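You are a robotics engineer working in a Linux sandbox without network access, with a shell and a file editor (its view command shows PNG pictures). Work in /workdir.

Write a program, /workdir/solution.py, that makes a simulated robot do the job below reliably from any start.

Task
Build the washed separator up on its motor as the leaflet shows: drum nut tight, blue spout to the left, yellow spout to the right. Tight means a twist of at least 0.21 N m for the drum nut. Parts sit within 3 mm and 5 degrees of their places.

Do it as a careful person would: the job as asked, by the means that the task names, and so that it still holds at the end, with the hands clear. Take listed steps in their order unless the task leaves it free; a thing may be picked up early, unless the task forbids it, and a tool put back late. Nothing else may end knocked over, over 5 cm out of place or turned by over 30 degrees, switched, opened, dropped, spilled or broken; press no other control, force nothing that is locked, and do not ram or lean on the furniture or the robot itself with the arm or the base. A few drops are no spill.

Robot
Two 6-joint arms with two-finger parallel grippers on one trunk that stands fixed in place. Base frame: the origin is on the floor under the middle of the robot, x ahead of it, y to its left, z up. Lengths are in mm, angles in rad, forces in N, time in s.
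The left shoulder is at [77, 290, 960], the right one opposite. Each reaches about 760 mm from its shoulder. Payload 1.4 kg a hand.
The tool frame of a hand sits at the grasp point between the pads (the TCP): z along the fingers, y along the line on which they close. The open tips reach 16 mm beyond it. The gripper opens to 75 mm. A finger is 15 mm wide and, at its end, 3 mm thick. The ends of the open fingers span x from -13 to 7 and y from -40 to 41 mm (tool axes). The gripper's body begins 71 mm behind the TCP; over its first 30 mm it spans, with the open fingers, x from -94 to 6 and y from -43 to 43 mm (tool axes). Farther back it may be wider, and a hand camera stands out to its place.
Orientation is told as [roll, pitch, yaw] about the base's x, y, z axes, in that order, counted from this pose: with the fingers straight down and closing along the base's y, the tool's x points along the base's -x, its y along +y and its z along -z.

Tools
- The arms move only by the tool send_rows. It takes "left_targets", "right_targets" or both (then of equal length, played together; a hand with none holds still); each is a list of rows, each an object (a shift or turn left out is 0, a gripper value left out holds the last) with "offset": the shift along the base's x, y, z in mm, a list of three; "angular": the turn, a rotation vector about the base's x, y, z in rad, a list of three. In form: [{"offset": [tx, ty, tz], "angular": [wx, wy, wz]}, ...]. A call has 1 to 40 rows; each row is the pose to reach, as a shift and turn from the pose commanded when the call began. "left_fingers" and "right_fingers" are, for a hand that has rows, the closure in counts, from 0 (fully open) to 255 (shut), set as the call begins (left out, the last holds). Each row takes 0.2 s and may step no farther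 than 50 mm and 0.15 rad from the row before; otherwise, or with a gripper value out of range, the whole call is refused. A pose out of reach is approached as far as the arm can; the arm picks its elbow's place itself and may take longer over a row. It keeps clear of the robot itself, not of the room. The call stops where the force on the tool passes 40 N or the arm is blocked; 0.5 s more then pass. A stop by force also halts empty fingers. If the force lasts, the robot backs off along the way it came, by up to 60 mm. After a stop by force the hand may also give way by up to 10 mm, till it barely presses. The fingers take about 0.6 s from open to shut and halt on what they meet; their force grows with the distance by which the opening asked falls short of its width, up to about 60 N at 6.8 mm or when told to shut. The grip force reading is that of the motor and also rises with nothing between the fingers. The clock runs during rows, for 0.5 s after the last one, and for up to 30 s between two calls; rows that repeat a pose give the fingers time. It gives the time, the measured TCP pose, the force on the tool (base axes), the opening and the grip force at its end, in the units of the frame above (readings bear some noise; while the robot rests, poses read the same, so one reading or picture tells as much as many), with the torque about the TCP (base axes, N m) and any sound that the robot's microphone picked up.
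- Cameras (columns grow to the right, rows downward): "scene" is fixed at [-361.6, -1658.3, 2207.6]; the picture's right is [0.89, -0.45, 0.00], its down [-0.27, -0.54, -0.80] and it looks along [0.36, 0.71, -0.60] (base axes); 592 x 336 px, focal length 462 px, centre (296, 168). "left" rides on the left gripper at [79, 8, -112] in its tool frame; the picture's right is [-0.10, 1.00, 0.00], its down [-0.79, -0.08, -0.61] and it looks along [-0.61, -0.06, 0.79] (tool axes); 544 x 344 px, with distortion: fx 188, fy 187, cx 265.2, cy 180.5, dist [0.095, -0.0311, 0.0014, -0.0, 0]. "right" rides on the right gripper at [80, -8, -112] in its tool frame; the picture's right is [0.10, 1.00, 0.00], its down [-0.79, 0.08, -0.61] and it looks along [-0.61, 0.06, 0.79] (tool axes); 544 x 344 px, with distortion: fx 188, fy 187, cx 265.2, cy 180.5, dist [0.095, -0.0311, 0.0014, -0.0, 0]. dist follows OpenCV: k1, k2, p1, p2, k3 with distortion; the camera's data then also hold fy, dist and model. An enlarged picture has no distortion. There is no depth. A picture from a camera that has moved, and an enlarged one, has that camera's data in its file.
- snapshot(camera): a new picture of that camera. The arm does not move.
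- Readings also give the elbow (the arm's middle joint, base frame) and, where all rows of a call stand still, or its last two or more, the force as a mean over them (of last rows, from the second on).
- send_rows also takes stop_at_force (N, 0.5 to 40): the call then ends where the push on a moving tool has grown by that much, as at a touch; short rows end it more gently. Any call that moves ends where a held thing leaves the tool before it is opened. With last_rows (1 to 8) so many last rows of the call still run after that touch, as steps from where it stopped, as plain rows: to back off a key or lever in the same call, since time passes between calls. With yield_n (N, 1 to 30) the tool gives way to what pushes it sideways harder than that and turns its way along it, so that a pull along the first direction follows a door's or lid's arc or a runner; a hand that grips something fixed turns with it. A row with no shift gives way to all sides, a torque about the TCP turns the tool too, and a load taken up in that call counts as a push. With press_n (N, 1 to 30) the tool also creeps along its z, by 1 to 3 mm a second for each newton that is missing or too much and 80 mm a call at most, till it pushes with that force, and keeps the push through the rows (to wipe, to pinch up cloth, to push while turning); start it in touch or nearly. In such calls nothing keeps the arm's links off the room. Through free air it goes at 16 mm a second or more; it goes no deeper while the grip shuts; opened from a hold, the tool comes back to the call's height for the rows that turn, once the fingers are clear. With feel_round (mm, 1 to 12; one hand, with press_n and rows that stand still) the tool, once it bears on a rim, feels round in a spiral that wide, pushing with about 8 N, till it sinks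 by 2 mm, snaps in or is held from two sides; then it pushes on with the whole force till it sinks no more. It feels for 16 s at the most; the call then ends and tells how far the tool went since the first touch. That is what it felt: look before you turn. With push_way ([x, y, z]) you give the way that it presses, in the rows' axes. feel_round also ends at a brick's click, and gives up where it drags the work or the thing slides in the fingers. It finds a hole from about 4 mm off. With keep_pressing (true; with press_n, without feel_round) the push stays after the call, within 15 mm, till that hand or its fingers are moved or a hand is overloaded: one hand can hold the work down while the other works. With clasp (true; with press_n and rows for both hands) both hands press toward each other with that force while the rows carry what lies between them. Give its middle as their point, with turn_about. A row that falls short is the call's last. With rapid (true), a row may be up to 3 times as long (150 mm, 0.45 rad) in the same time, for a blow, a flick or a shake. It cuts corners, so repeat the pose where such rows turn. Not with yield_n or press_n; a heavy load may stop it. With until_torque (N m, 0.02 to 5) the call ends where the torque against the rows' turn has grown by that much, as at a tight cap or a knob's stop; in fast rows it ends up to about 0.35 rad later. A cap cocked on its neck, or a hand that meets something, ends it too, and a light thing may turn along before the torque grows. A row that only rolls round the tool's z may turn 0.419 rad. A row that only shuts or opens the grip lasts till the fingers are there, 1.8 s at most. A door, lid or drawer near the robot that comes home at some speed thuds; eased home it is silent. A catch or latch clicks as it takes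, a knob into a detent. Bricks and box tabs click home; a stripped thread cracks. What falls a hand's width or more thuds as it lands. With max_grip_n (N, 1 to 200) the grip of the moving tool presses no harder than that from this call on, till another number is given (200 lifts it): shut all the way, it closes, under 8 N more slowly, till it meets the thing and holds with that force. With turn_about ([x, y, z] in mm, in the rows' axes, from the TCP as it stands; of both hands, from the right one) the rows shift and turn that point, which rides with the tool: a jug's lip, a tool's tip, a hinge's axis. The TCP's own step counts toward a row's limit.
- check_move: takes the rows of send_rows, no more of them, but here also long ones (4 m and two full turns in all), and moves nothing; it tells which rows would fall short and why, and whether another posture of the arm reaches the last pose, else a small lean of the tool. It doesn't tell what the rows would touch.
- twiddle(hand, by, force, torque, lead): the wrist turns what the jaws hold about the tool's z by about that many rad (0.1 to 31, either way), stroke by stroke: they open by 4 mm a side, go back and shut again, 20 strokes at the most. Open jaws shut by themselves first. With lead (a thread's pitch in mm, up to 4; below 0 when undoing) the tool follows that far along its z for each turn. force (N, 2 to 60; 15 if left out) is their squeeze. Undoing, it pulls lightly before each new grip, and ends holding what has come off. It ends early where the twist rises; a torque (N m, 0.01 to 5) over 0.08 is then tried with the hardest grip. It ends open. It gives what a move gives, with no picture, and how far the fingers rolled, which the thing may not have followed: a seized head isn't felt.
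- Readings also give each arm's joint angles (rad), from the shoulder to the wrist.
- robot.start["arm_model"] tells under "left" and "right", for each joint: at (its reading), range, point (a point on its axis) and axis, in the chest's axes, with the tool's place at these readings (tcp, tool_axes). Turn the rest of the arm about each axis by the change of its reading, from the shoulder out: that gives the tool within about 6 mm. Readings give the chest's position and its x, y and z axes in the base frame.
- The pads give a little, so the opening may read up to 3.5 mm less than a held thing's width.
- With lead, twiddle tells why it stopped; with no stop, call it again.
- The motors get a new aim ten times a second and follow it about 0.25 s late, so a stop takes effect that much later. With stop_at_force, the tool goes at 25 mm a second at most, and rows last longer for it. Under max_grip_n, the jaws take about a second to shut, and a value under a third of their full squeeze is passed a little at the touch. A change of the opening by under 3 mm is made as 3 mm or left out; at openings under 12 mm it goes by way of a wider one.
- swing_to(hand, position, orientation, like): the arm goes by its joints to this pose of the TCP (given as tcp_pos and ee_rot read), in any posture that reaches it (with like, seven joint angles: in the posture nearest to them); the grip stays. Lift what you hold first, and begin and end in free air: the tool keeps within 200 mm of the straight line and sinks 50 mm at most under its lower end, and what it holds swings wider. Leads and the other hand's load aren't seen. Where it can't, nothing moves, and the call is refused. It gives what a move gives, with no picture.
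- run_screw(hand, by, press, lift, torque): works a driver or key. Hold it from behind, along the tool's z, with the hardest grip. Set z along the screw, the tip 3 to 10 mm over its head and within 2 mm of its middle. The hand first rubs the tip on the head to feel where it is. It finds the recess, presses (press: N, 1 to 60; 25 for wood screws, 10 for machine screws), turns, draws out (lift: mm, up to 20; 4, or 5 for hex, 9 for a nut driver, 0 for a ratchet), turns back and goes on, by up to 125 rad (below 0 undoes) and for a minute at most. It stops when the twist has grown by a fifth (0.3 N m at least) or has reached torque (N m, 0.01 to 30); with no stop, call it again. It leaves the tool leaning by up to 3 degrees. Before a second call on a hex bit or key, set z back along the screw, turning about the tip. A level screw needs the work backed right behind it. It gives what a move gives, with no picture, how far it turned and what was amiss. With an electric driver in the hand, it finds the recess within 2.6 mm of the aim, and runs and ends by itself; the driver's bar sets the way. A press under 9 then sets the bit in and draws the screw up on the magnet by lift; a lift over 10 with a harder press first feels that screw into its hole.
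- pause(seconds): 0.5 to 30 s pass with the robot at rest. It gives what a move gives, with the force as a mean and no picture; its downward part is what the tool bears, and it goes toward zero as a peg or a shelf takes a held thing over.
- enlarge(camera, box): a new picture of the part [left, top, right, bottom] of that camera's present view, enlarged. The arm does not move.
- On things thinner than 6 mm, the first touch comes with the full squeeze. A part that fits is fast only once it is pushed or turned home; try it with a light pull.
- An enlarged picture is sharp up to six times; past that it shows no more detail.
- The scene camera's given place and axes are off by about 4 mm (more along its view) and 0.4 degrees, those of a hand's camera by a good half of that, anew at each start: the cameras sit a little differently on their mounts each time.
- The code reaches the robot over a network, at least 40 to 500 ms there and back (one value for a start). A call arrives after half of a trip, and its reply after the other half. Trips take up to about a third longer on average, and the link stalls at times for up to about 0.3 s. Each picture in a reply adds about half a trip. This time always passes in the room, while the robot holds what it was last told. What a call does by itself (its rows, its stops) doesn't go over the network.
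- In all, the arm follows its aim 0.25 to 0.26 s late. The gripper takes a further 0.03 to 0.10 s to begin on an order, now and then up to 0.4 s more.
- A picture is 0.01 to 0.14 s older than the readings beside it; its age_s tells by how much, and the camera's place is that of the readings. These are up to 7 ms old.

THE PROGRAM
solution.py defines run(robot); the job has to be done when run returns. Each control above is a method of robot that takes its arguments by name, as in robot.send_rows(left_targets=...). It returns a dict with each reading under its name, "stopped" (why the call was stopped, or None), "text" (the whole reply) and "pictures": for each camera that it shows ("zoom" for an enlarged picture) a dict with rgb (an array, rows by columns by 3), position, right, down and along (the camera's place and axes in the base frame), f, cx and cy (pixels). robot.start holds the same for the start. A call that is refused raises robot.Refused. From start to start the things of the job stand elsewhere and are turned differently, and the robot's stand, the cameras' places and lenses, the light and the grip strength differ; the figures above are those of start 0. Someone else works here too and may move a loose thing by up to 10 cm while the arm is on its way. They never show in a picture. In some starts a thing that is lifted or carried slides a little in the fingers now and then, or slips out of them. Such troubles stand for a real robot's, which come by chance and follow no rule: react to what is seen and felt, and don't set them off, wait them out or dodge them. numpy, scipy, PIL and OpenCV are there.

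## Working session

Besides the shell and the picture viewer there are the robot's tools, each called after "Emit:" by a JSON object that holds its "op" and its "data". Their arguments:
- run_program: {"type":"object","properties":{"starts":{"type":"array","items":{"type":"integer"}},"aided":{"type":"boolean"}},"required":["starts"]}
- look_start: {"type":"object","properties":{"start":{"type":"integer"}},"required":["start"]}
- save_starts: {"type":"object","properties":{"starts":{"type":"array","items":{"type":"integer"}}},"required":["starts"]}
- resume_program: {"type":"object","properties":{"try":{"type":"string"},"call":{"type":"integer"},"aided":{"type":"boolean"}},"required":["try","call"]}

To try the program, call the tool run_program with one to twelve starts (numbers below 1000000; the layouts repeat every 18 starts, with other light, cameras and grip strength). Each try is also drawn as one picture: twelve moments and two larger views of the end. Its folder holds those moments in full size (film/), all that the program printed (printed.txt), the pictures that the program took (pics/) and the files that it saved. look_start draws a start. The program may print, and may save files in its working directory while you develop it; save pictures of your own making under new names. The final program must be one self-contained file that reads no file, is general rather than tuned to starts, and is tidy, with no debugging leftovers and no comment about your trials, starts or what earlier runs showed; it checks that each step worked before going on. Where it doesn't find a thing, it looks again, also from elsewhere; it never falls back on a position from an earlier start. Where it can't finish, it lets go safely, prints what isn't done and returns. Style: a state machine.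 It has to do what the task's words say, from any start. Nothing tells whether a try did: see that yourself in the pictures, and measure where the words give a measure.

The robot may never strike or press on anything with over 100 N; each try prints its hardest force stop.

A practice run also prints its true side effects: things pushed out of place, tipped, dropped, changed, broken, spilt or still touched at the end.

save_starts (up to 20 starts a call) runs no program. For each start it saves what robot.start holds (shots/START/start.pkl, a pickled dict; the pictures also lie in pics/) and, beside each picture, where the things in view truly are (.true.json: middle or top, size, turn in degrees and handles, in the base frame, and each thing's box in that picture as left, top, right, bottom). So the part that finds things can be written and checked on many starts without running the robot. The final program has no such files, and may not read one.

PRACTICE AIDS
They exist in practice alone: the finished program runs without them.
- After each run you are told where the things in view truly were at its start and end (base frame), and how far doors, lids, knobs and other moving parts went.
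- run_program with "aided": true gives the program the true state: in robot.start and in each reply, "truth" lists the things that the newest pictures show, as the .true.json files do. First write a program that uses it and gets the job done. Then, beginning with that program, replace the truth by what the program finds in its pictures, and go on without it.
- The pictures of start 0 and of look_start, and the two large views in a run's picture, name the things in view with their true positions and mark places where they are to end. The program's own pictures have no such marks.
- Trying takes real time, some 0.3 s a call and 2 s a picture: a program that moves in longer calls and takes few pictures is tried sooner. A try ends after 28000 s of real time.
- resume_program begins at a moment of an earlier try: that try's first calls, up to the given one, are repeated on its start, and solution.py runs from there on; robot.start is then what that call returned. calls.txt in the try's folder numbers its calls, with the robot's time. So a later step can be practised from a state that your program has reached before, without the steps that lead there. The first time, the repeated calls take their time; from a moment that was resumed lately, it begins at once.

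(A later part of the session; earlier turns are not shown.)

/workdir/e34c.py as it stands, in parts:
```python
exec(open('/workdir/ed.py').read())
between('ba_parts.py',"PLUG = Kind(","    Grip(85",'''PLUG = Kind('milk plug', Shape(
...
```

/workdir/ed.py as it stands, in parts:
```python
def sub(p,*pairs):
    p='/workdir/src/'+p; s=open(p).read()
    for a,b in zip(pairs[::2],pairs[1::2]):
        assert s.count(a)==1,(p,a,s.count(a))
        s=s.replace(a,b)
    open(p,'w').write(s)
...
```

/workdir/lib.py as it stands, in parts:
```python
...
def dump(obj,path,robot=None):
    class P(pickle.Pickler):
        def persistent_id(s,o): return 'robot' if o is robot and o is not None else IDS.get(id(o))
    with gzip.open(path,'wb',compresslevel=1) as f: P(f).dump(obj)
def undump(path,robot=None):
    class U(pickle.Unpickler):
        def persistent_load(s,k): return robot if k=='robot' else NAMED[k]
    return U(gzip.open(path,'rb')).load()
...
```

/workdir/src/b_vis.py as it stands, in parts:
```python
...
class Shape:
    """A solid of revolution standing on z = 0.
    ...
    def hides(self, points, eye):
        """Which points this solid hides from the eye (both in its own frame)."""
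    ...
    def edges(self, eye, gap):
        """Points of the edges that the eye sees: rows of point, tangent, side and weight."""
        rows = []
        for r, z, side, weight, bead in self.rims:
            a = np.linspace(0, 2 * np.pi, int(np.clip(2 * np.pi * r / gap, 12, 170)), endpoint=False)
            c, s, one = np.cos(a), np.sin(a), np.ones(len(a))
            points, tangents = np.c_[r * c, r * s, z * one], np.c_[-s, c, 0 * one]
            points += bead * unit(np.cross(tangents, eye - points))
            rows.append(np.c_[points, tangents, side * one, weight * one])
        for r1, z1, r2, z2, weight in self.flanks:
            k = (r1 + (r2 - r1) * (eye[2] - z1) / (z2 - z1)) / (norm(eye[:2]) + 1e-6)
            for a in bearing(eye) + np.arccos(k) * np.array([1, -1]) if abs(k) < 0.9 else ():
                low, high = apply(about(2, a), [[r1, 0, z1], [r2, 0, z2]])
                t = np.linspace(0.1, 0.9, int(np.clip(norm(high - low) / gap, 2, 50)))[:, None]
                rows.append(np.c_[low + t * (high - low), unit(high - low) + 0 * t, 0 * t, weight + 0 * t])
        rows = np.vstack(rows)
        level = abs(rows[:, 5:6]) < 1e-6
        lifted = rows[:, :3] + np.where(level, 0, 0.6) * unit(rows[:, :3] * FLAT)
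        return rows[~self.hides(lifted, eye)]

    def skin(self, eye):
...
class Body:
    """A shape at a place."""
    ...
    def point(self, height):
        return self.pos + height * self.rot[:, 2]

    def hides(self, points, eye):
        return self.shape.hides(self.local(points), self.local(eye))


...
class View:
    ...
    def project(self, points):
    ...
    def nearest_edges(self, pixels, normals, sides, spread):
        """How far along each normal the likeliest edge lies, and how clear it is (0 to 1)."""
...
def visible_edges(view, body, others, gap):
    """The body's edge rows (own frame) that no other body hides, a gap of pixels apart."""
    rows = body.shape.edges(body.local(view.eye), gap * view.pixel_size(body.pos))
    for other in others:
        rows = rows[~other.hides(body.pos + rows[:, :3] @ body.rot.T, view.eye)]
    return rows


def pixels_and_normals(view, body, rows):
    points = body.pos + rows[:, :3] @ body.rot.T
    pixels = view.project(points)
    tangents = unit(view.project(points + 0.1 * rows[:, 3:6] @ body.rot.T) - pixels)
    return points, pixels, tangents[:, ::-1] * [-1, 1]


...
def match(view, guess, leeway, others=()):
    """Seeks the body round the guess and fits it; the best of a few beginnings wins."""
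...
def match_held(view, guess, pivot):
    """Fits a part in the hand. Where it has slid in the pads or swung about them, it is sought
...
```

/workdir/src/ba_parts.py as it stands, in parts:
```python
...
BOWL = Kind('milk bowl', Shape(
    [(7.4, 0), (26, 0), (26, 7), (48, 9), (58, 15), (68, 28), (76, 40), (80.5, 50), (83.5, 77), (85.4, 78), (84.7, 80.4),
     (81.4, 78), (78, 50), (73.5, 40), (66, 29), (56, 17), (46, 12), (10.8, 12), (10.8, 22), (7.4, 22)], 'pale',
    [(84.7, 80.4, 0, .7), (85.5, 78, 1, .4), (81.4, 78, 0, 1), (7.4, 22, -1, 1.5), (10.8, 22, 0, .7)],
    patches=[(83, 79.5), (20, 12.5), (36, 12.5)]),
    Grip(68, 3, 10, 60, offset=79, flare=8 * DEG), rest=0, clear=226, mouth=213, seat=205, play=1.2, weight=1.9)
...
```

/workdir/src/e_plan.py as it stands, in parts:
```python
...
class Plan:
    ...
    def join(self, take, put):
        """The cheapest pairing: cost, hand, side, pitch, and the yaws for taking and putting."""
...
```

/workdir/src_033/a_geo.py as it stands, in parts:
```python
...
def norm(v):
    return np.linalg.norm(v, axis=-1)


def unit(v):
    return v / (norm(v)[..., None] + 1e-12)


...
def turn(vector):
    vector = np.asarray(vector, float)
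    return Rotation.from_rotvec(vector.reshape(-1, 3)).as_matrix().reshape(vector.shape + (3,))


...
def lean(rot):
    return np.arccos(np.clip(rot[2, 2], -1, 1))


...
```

View /workdir/v/a.png

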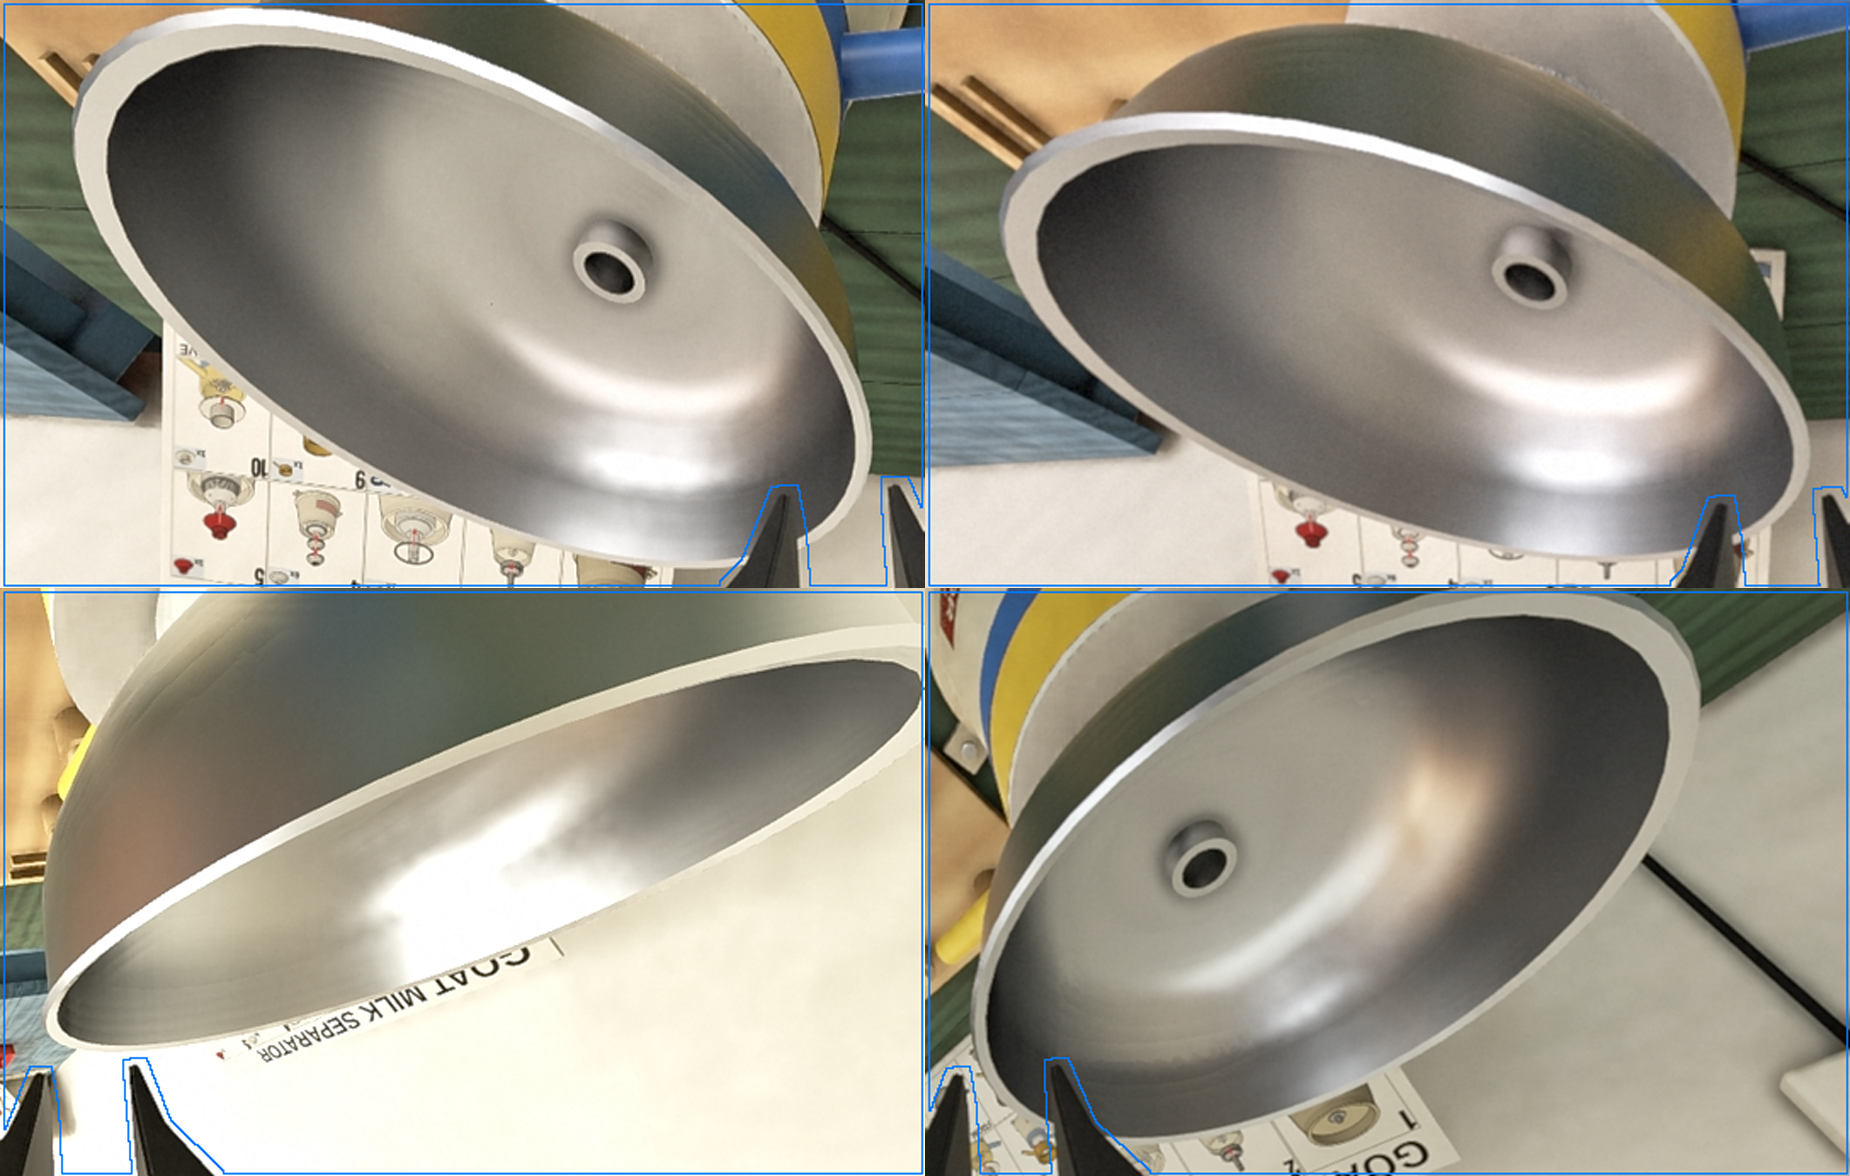

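```bash
cd /workdir; cat > bw2.py <<'E'
exec(open('/workdir/lib.py').read())
from scipy.optimize import least_squares
seated,held=undump('bw.pkl')
def make(rm):
    (ro,zt),(ro2,zb),(ri,zi),(h1,z1),(h2,z2)=rm
    return Shape([(7.4, 0), (26, 0), (26, 7), (48, 9), (58, 15), (68, 28), (76, 40), (80.5, 50), (83.5, zb), (ro2, zb), (ro, zt),
     (ri, zi), (78, 50), (73.5, 40), (66, 29), (56, 17), (46, 12), (h2, 12), (h2, z2), (h1, z1)],'pale',
     [(ro,zt,0,0),(ro2,zb,0,1),(ri,zi,-1,2),(h1,z1,-1,3),(h2,z2,0,4)],patches=BOWL.shape.patches)
rm=np.array([(85,80),(85,77.5),(81,80),(7.4,22),(10.8,22)],float); n=5
views=[v for _,v,_ in seated]; mids=[m-39*UP for *_,m in seated]
poses=[]
for v,p in zip(views,mids):
    f=match(v,Body(BOWL.shape,p),(1,1,.7,.003)); poses.append((f.pos,f.rot))
for it,sg in enumerate((4,3,3,2,2,1.5,1,1)):
    sh=make(rm); obs=[]
    for v,(p,R) in zip(views,poses):
        b=Body(sh,p,R); rows=visible_edges(v,b,(),4); I=rows[:,7].astype(int); D=unit(rows[:,:3]*FLAT)
        P,uv,nr=pixels_and_normals(v,b,rows); outward=v.project(P+0.1*D@R.T)-uv
        off,w=v.nearest_edges(uv,nr,rows[:,6]*np.sign((outward*nr).sum(1)),sg); w=w*(v.at(v.hidden,uv)==0)
        obs.append((D,I,uv+off[:,None]*nr,nr,w))
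    def res(x,full=False):
        r=x[:2*n].reshape(n,2); o=[]; pr2=[]
        for k,(v,(p,R),(D,I,q,nr,w)) in enumerate(zip(views,poses,obs)):
            d=x[2*n+5*k:][:5]; P=D*r[I,:1]+r[I,1:2]*UP; RR=turn([d[3]/100,d[4]/100,0])@R
            o.append(((v.project(p+d[:3]+P@RR.T)-q)*nr).sum(1)*w)
            pr2+=[RR[:2,2]/.004*1.5,(p+d[:3]-mids[k])/.7*1.5]
        if full: return o
        e=np.concatenate(o); e=np.sign(e)*np.sqrt(np.log1p((e/(.4*sg))**2))*.4*sg
        return np.concatenate([e,((r-rm)*.3).ravel(),[30*(r[0,1]-r[2,1])*(it<5),30*(r[0,0]-r[1,0])*(it<5),30*(r[3,1]-r[4,1])]]+pr2)
    x=least_squares(res,np.r_[rm.ravel(),np.zeros(5*len(views))],max_nfev=6).x
    out=res(x,True); rm=x[:2*n].reshape(n,2)
    poses=[(p+x[2*n+5*k:][:3],turn([*x[2*n+5*k+3:][:2]/100,0])@R) for k,(p,R) in enumerate(poses)]
    e=np.concatenate(out);I=np.concatenate([o[1] for o in obs]);w=np.concatenate([o[4] for o in obs])
    print('  '+'; '.join(f'{r:.2f},{z:.2f} ({((I==i)&(w>0.25)&(abs(e)<.7)).sum()}/{(I==i).sum()})' for i,(r,z) in enumerate(rm)),flush=True)
d=np.array([p-m for (p,R),m in zip(poses,mids)]); print(d.mean(0),d.std(0), np.std([np.degrees(R[:2,2]) for p,R in poses],0))
dump(poses,'bw_poses.pkl')
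E
time python3 bw2.py
```

```text
  84.53,79.82 (1871/3910); 84.97,77.86 (911/1257); 81.23,78.73 (2466/3910); 7.23,22.56 (420/423); 10.49,22.55 (602/622)
  84.43,79.80 (2337/3910); 84.99,77.85 (944/1321); 81.29,78.62 (2885/3884); 7.24,22.56 (436/436); 10.51,22.55 (619/629)
  84.41,79.80 (2402/3910); 84.99,77.86 (945/1329); 81.29,78.61 (2901/3893); 7.24,22.56 (441/441); 10.51,22.55 (625/633)
  84.40,79.79 (2582/3910); 84.80,77.64 (847/1330); 81.26,78.67 (2846/3893); 7.24,22.55 (441/441); 10.51,22.54 (627/633)
  84.39,79.78 (2584/3910); 84.73,77.55 (823/1258); 81.25,78.67 (2828/3872); 7.24,22.55 (435/435); 10.51,22.54 (624/630)
  84.33,80.06 (2949/3910); 85.31,78.37 (1043/1258); 81.24,78.47 (3034/3872); 7.25,22.51 (435/435); 10.51,22.50 (624/630)
  84.31,80.07 (2956/3910); 85.34,78.42 (1284/1566); 81.23,78.48 (3032/3876); 7.25,22.51 (441/441); 10.51,22.50 (627/633)
  84.31,80.07 (2956/3910); 85.34,78.42 (1274/1552); 81.23,78.48 (3032/3876); 7.24,22.51 (441/441); 10.51,22.50 (627/633)
[ 0.12  0.04 -0.  ] [0.64 0.59 0.46] [0.07 0.07]
real	0m13.719s
user	0m13.368s
sys	0m0.253s
```

```bash
cd /workdir; cat > bw3.py <<'E'
exec(open('/workdir/lib.py').read())
seated,held=undump('bw.pkl')
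prof=[(7.3, 0), (26, 0), (26, 7), (48, 9), (58, 15), (68, 28), (76, 40), (80.5, 50), (83.5, 76.6), (85.2, 78.4), (84.2, 80),(82.4,80),
     (81.4, 78.4), (78, 50), (73.5, 40), (66, 29), (56, 17), (46, 12), (10.5, 12), (10.5, 22.5), (7.3, 22.5)]
hub=[(7.24,22.5,-1,1.5),(10.5,22.5,0,.7)]
SH={'old':BOWL.shape,
 'rims':Shape(prof,'pale',[(84.31,80.07,0,.7),(85.34,78.42,1,.4),(81.23,78.48,0,1)]+hub,patches=BOWL.shape.patches),
 'bead':Shape(prof,'pale',[(83.3,78.4,0,.7,1.9),(83.3,78.4,0,1,-1.9)]+hub,patches=BOWL.shape.patches),
 'bead2':Shape(prof,'pale',[(83.3,78.4,0,.7,1.9),(83.3,78.4,0,1,-1.9)]+hub,patches=BOWL.shape.patches,rough=.4)}
edges0=Shape.edges
def edges1(self,eye,gap):
    rows=edges0(self,eye,gap); d=norm(eye-rows[:,:3]); rows[:,7]*=(np.median(d)/d)**PW if len(d) else 1; return rows
Shape.edges=edges1
for PW in (0,1):
  for k,sh in SH.items():
    r=[]
    for name,v,mid in seated:
        f=match(v,Body(sh,mid-39*UP+[1,-1,0]),(2,2,2.5,.03)); ray=unit((f.pos-v.eye)*FLAT); R=np.array([ray,[-ray[1],ray[0],0],UP])
        r.append(np.r_[R@(f.point(39)-mid),lean(f.rot)/DEG,f.support])
    r=np.array(r); print(PW,k,'seated mean',r.mean(0),'sd',r.std(0)[:3],'max',abs(r[:,:2]).max(0),'minsup',r[:,4].min().round(2))
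    r=[]
    for name,v,mid,g,pads,tilt,rot in held:
        f=match_held(v,Body(sh,g.pos,g.rot),pads); ray=unit((f.pos-v.eye)*FLAT); R=np.array([ray,[-ray[1],ray[0],0],UP])
        r.append(np.r_[R@(f.point(39)-mid),lean(f.rot)/DEG-tilt,f.support])
    r=np.array(r); print(PW,k,'held   mean',r.mean(0),'sd',r.std(0)[:4],'max',abs(r[:,:2]).max(0),'minsup',np.sort(r[:,4])[:4].round(2),flush=True)
E
time python3 bw3.py
```

```text
0 old seated mean [0.38 0.12 0.24 0.09 0.75] sd [0.58 0.68 0.48] max [1.98 1.58] minsup 0.65
0 old held   mean [1.61 0.34 0.46 0.09 0.69] sd [2.62 0.91 0.77 0.5 ] max [9.39 2.18] minsup [0.54 0.56 0.59 0.62]
0 rims seated mean [0.03 0.12 0.01 0.1  0.92] sd [0.59 0.69 0.47] max [1.65 1.55] minsup 0.86
0 rims held   mean [0.88 0.42 0.11 0.09 0.92] sd [1.72 0.88 0.71 0.32] max [8.1  2.64] minsup [0.74 0.81 0.81 0.83]
0 bead seated mean [ 0.11  0.13 -0.04  0.16  0.78] sd [0.63 0.67 0.4 ] max [1.71 1.57] minsup 0.66
0 bead held   mean [ 1.84  0.35 -1.67  0.08  0.71] sd [2.4  0.84 1.66 0.49] max [5.8  1.75] minsup [0.55 0.61 0.61 0.62]
0 bead2 seated mean [ 0.11  0.13 -0.04  0.16  0.78] sd [0.63 0.67 0.4 ] max [1.71 1.57] minsup 0.66
0 bead2 held   mean [ 1.84  0.35 -1.67  0.08  0.71] sd [2.4  0.84 1.66 0.49] max [5.8  1.75] minsup [0.55 0.61 0.61 0.62]
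1 old seated mean [0.4  0.12 0.23 0.09 0.76] sd [0.58 0.68 0.48] max [1.99 1.59] minsup 0.63
1 old held   mean [1.3  0.18 0.15 0.28 0.7 ] sd [1.58 0.86 1.17 0.4 ] max [6.63 1.76] minsup [0.54 0.56 0.6  0.61]
1 rims seated mean [0.03 0.12 0.01 0.1  0.92] sd [0.59 0.69 0.47] max [1.64 1.55] minsup 0.86
1 rims held   mean [0.62 0.33 0.13 0.13 0.93] sd [0.9  0.77 0.7  0.28] max [3.68 1.68] minsup [0.82 0.82 0.86 0.86]
1 bead seated mean [ 0.12  0.11 -0.05  0.18  0.75] sd [0.64 0.68 0.4 ] max [1.74 1.57] minsup 0.63
1 bead held   mean [ 0.54  0.13 -1.36  0.17  0.63] sd [3.16 1.32 1.55 0.46] max [6.05 3.4 ] minsup [0.5  0.53 0.55 0.55]
1 bead2 seated mean [ 0.12  0.11 -0.05  0.18  0.75] sd [0.64 0.68 0.4 ] max [1.74 1.57] minsup 0.63
1 bead2 held   mean [ 0.54  0.13 -1.36  0.17  0.63] sd [3.16 1.32 1.55 0.46] max [6.05 3.4 ] minsup [0.5  0.53 0.55 0.55]
real	1m17.825s
user	1m13.312s
sys	0m2.818s
```

```bash
cd /workdir; cp -r src src_034; cat > e35.py <<'E'
exec(open('/workdir/ed.py').read())
P='/workdir/src/ba_parts.py'
sub(P,'''    [(7.4, 0), (26, 0), (26, 7), (48, 9), (58, 15), (68, 28), (76, 40), (80.5, 50), (83.5, 77), (85.4, 78), (84.7, 80.4),
     (81.4, 78), (78, 50), (73.5, 40), (66, 29), (56, 17), (46, 12), (10.8, 12), (10.8, 22), (7.4, 22)], 'pale',
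    [(84.7, 80.4, 0, .7), (85.5, 78, 1, .4), (81.4, 78, 0, 1), (7.4, 22, -1, 1.5), (10.8, 22, 0, .7)],
''','''    [(7.3, 0), (26, 0), (26, 7), (48, 9), (58, 15), (68, 28), (76, 40), (80.5, 50), (83.5, 76.6), (85.2, 78.4), (84.2, 80),
     (82.4, 80), (81.4, 78.4), (78, 50), (73.5, 40), (66, 29), (56, 17), (46, 12), (10.5, 12), (10.5, 22.5), (7.3, 22.5)],
    'pale', [(84.31, 80.07, 0, .7), (85.34, 78.42, 1, .4), (81.23, 78.48, 0, 1), (7.24, 22.5, -1, 1.5), (10.5, 22.5, 0, .7)],
''')
sub('/workdir/src/b_vis.py','''        return rows[~self.hides(lifted, eye)]
''','''        distances = norm(eye - rows[:, :3])
        rows[:, 7] *= np.median(distances) / distances
        return rows[~self.hides(lifted, eye)]
''','''rows of point, tangent, side and weight."""''','''rows of point, tangent, side and weight (more for near ones)."""''')
E
cat ed.py; python3 e35.py; time python3 ax2.py
```

```text
def sub(p,*pairs):
    p='/workdir/src/'+p; s=open(p).read()
    for a,b in zip(pairs[::2],pairs[1::2]):
        assert s.count(a)==1,(p,a,s.count(a))
        s=s.replace(a,b)
    open(p,'w').write(s)
def between(p,a,b,new):
    p='/workdir/src/'+p; s=open(p).read(); i=s.index(a); j=s.index(b,i) if b else len(s)
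    open(p,'w').write(s[:i]+new+s[j:])
('blue spout', 'check', 1) 21 mean [ 0.02  0.06 -0.12  0.95] sd [0.42 0.62 0.41] max [0.75 1.18] minsup 0.89
('blue spout', 'insert', 1) 21 mean [ 0.35 -0.2   0.42  0.97] sd [0.49 0.54 0.78] max [1.14 1.17] minsup 0.92
('blue spout', 'tight', 1) 21 mean [ 0.02  0.06 -0.12  0.95] sd [0.42 0.62 0.39] max [0.76 1.18] minsup 0.9
('float', 'check', 0.986) 20 mean [-0.01 -0.15  0.29  0.82] sd [1.19 0.62 0.93] max [3.63 1.27] minsup 0.76
('float', 'check', 0.993) 20 mean [ 0.43 -0.15 -0.34  0.82] sd [0.95 0.62 0.66] max [3.   1.27] minsup 0.76
('float', 'check', 1) 20 mean [ 0.96 -0.15 -1.02  0.82] sd [0.84 0.62 0.55] max [2.4  1.26] minsup 0.74
('float', 'insert', 0.986) 20 mean [-0.35 -0.24  0.59  0.77] sd [0.72 0.49 0.56] max [1.21 0.97] minsup 0.65
('float', 'insert', 0.993) 20 mean [ 0.46 -0.24  0.16  0.77] sd [0.75 0.49 0.56] max [2.1  0.98] minsup 0.66
('float', 'insert', 1) 20 mean [ 1.28 -0.24 -0.26  0.77] sd [0.78 0.49 0.61] max [2.98 0.98] minsup 0.66
('float', 'tight', 0.986) 20 mean [ 0.27 -0.13 -0.02  0.81] sd [0.54 0.61 0.36] max [1.12 1.2 ] minsup 0.73
('float', 'tight', 0.993) 20 mean [ 0.29 -0.12 -0.23  0.82] sd [0.52 0.63 0.25] max [1.39 1.15] minsup 0.73
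('float', 'tight', 1) 20 mean [ 0.43 -0.13 -0.54  0.8 ] sd [0.58 0.62 0.16] max [1.85 1.17] minsup 0.71
('float chamber', 'check', 1) 19 mean [0.12 0.04 0.49 0.82] sd [0.59 0.41 0.35] max [1.36 0.92] minsup 0.59
('float chamber', 'insert', 1) 19 mean [0.46 0.22 0.27 0.84] sd [0.43 0.75 0.46] max [1.28 2.04] minsup 0.74
('float chamber', 'tight', 1) 19 mean [0.12 0.04 0.49 0.82] sd [0.59 0.41 0.34] max [1.36 0.92] minsup 0.59
('milk bowl', 'check', 1) 23 mean [0.15 0.24 1.45 0.73] sd [1.05 0.87 0.58] max [3.8  2.75] minsup 0.53
('milk bowl', 'insert', 1) 25 mean [1.54 0.45 1.81 0.69] sd [2.71 0.96 0.66] max [9.61 2.42] minsup 0.54
('milk bowl', 'tight', 1) 23 mean [0.35 0.12 1.42 0.74] sd [0.52 0.68 0.46] max [1.79 1.58] minsup 0.62
('milk plug', 'check', 1) 21 mean [-0.69  0.13  0.3   0.86] sd [0.96 0.56 0.49] max [2.34 1.2 ] minsup 0.81
('milk plug', 'check', 1.01) 21 mean [ 0.05  0.13 -0.11  0.86] sd [0.97 0.56 0.51] max [1.58 1.2 ] minsup 0.81
('milk plug', 'check', 1.02) 21 mean [ 0.78  0.13 -0.52  0.85] sd [0.95 0.56 0.51] max [1.81 1.2 ] minsup 0.8
('milk plug', 'insert', 1) 21 mean [-0.14  0.19 -0.31  0.92] sd [1.   0.37 0.49] max [2.22 1.02] minsup 0.88
('milk plug', 'insert', 1.01) 21 mean [ 0.62  0.19 -0.52  0.92] sd [0.76 0.37 0.49] max [2.05 1.02] minsup 0.89
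('milk plug', 'insert', 1.02) 21 mean [ 1.24  0.19 -0.71  0.92] sd [0.65 0.37 0.49] max [2.51 1.02] minsup 0.86
('milk plug', 'tight', 1) 21 mean [-0.56  0.14  0.18  0.86] sd [0.62 0.56 0.31] max [1.69 1.21] minsup 0.82
('milk plug', 'tight', 1.01) 21 mean [ 0.    0.14 -0.08  0.86] sd [0.61 0.56 0.31] max [1.12 1.21] minsup 0.82
('milk plug', 'tight', 1.02) 21 mean [ 0.59  0.14 -0.35  0.86] sd [0.61 0.56 0.32] max [1.62 1.22] minsup 0.81
('yellow spout', 'check', 1) 27 mean [ 0.52  0.13 -0.28  0.94] sd [0.65 0.53 0.45] max [1.86 1.34] minsup 0.85
('yellow spout', 'insert', 1) 27 mean [0.53 0.11 0.35 0.92] sd [0.87 0.82 1.72] max [3.54 2.22] minsup 0.57
('yellow spout', 'tight', 1) 27 mean [ 0.52  0.13 -0.28  0.94] sd [0.65 0.53 0.45] max [1.87 1.35] minsup 0.84Traceback (most recent call last):
  File "/workdir/e35.py", line 3, in <module>
    sub(P,'''    [(7.4, 0), (26, 0), (26, 7), (48, 9), (58, 15), (68, 28), (76, 40), (80.5, 50), (83.5, 77), (85.4, 78), (84.7, 80.4),
    ~~~^^^^^^^^^^^^^^^^^^^^^^^^^^^^^^^^^^^^^^^^^^^^^^^^^^^^^^^^^^^^^^^^^^^^^^^^^^^^^^^^^^^^^^^^^^^^^^^^^^^^^^^^^^^^^^^^^^^^^^^^^^^^^^^
         (81.4, 78), (78, 50), (73.5, 40), (66, 29), (56, 17), (46, 12), (10.8, 12), (10.8, 22), (7.4, 22)], 'pale',
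         ^^^^^^^^^^^^^^^^^^^^^^^^^^^^^^^^^^^^^^^^^^^^^^^^^^^^^^^^^^^^^^^^^^^^^^^^^^^^^^^^^^^^^^^^^^^^^^^^^^^^^^^^^^^
    ...<3 lines>...
        'pale', [(84.31, 80.07, 0, .7), (85.34, 78.42, 1, .4), (81.23, 78.48, 0, 1), (7.24, 22.5, -1, 1.5), (10.5, 22.5, 0, .7)],
        ^^^^^^^^^^^^^^^^^^^^^^^^^^^^^^^^^^^^^^^^^^^^^^^^^^^^^^^^^^^^^^^^^^^^^^^^^^^^^^^^^^^^^^^^^^^^^^^^^^^^^^^^^^^^^^^^^^^^^^^^^
    ''')
    ^^^^
  File "<string>", line 2, in sub
FileNotFoundError: [Errno 2] No such file or directory: '/workdir/src//workdir/src/ba_parts.py'

real	0m41.727s
user	0m40.648s
sys	0m0.649s
```

```bash
cd /workdir; sed -i "s#/workdir/src/##" e35.py; cat >> e35.py <<'E'
sub(P,'''    [(20.93, 7.63, 0, 1, 2.67), (20.93, 2.67, 0, 1, 2.67), (5.87, 10.3, 0, .5), (4.37, 20, 0, 1, 1.5)],
    [(23.6, 2.67, 23.6, 7.63, 1), (5.87, 10.3, 5.87, 20, 1)], [(19, 10.3), (12, 10.3)]),''',
'''    [(20.7, 7.63, 0, 1, 2.67), (20.7, 2.67, 0, 1, 2.67), (5.81, 10.3, 0, .5), (4.31, 20, 0, 1, 1.5)],
    [(23.37, 2.67, 23.37, 7.63, 1), (5.81, 10.3, 5.81, 20, 1)], [(19, 10.3), (12, 10.3)]),''',
'[(0, 0), (20.9, 0), (23.4, 2.7), (23.4, 7.6), (20.9, 10.1), (5.7, 10.1), (5.7, 20), (4.4, 21.3), (0, 21.3)]',
'[(0, 0), (20.7, 0), (23.2, 2.7), (23.2, 7.6), (20.7, 10.1), (5.6, 10.1), (5.6, 20), (4.3, 21.3), (0, 21.3)]',
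'''    [(9.4, 88.7, 0, 1, 1.2), (9.4, 76.9, 0, 1, 1.2), (3.8, 2, 0, .5, 2)],
    [(4.35, 25.5, 4.35, 75.7, 1), (10.6, 76.9, 10.6, 88.7, 1), (5.8, 3, 5.8, 19.5, 1)],''',
'''    [(9.47, 88.7, 0, 1, 1.2), (9.47, 76.9, 0, 1, 1.2), (3.84, 2, 0, .5, 2)],
    [(4.38, 25.5, 4.38, 75.7, 1), (10.67, 76.9, 10.67, 88.7, 1), (5.84, 3, 5.84, 19.5, 1)],''')
E
python3 e35.py && sed -i "s/^SC=.*/SC={}/" ax2.py && python3 ax2.py
```

```text
('blue spout', 'check', 1) 21 mean [ 0.02  0.06 -0.12  0.95] sd [0.42 0.62 0.41] max [0.75 1.18] minsup 0.88
('blue spout', 'insert', 1) 21 mean [ 0.36 -0.2   0.42  0.97] sd [0.49 0.54 0.78] max [1.15 1.17] minsup 0.9
('blue spout', 'tight', 1) 21 mean [ 0.02  0.06 -0.12  0.95] sd [0.42 0.62 0.39] max [0.76 1.18] minsup 0.89
('float', 'check', 1) 20 mean [ 0.29 -0.15 -0.11  0.81] sd [1.12 0.61 0.76] max [3.93 1.27] minsup 0.73
('float', 'insert', 1) 20 mean [ 0.15 -0.24  0.32  0.76] sd [0.74 0.49 0.55] max [1.78 0.98] minsup 0.63
('float', 'tight', 1) 20 mean [ 0.25 -0.14 -0.13  0.82] sd [0.52 0.62 0.32] max [1.26 1.17] minsup 0.73
('float chamber', 'check', 1) 19 mean [0.12 0.04 0.49 0.81] sd [0.59 0.41 0.35] max [1.36 0.92] minsup 0.6
('float chamber', 'insert', 1) 19 mean [0.46 0.22 0.27 0.85] sd [0.43 0.75 0.46] max [1.28 2.04] minsup 0.75
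('float chamber', 'tight', 1) 19 mean [0.12 0.04 0.48 0.81] sd [0.59 0.41 0.34] max [1.37 0.92] minsup 0.6
('milk bowl', 'check', 1) 23 mean [-0.05  0.12  1.01  0.91] sd [0.63 0.69 0.48] max [1.64 1.55] minsup 0.68
('milk bowl', 'insert', 1) 25 mean [1.19 0.41 1.25 0.89] sd [2.07 0.92 0.56] max [8.02 2.73] minsup 0.57
('milk bowl', 'tight', 1) 23 mean [-0.02  0.12  1.01  0.91] sd [0.5  0.69 0.46] max [1.46 1.55] minsup 0.65
('milk plug', 'check', 1) 21 mean [-0.26  0.13  0.04  0.86] sd [0.96 0.56 0.5 ] max [1.92 1.2 ] minsup 0.81
('milk plug', 'insert', 1) 21 mean [ 0.25  0.19 -0.43  0.91] sd [0.92 0.37 0.5 ] max [1.9  1.02] minsup 0.87
('milk plug', 'tight', 1) 21 mean [-0.2   0.14  0.02  0.86] sd [0.61 0.56 0.32] max [1.35 1.21] minsup 0.82
('yellow spout', 'check', 1) 27 mean [ 0.53  0.13 -0.28  0.94] sd [0.65 0.53 0.45] max [1.87 1.34] minsup 0.82
('yellow spout', 'insert', 1) 27 mean [0.52 0.11 0.35 0.92] sd [0.86 0.81 1.71] max [3.53 2.22] minsup 0.56
('yellow spout', 'tight', 1) 27 mean [ 0.53  0.13 -0.28  0.94] sd [0.65 0.53 0.45] max [1.88 1.35] minsup 0.81
```

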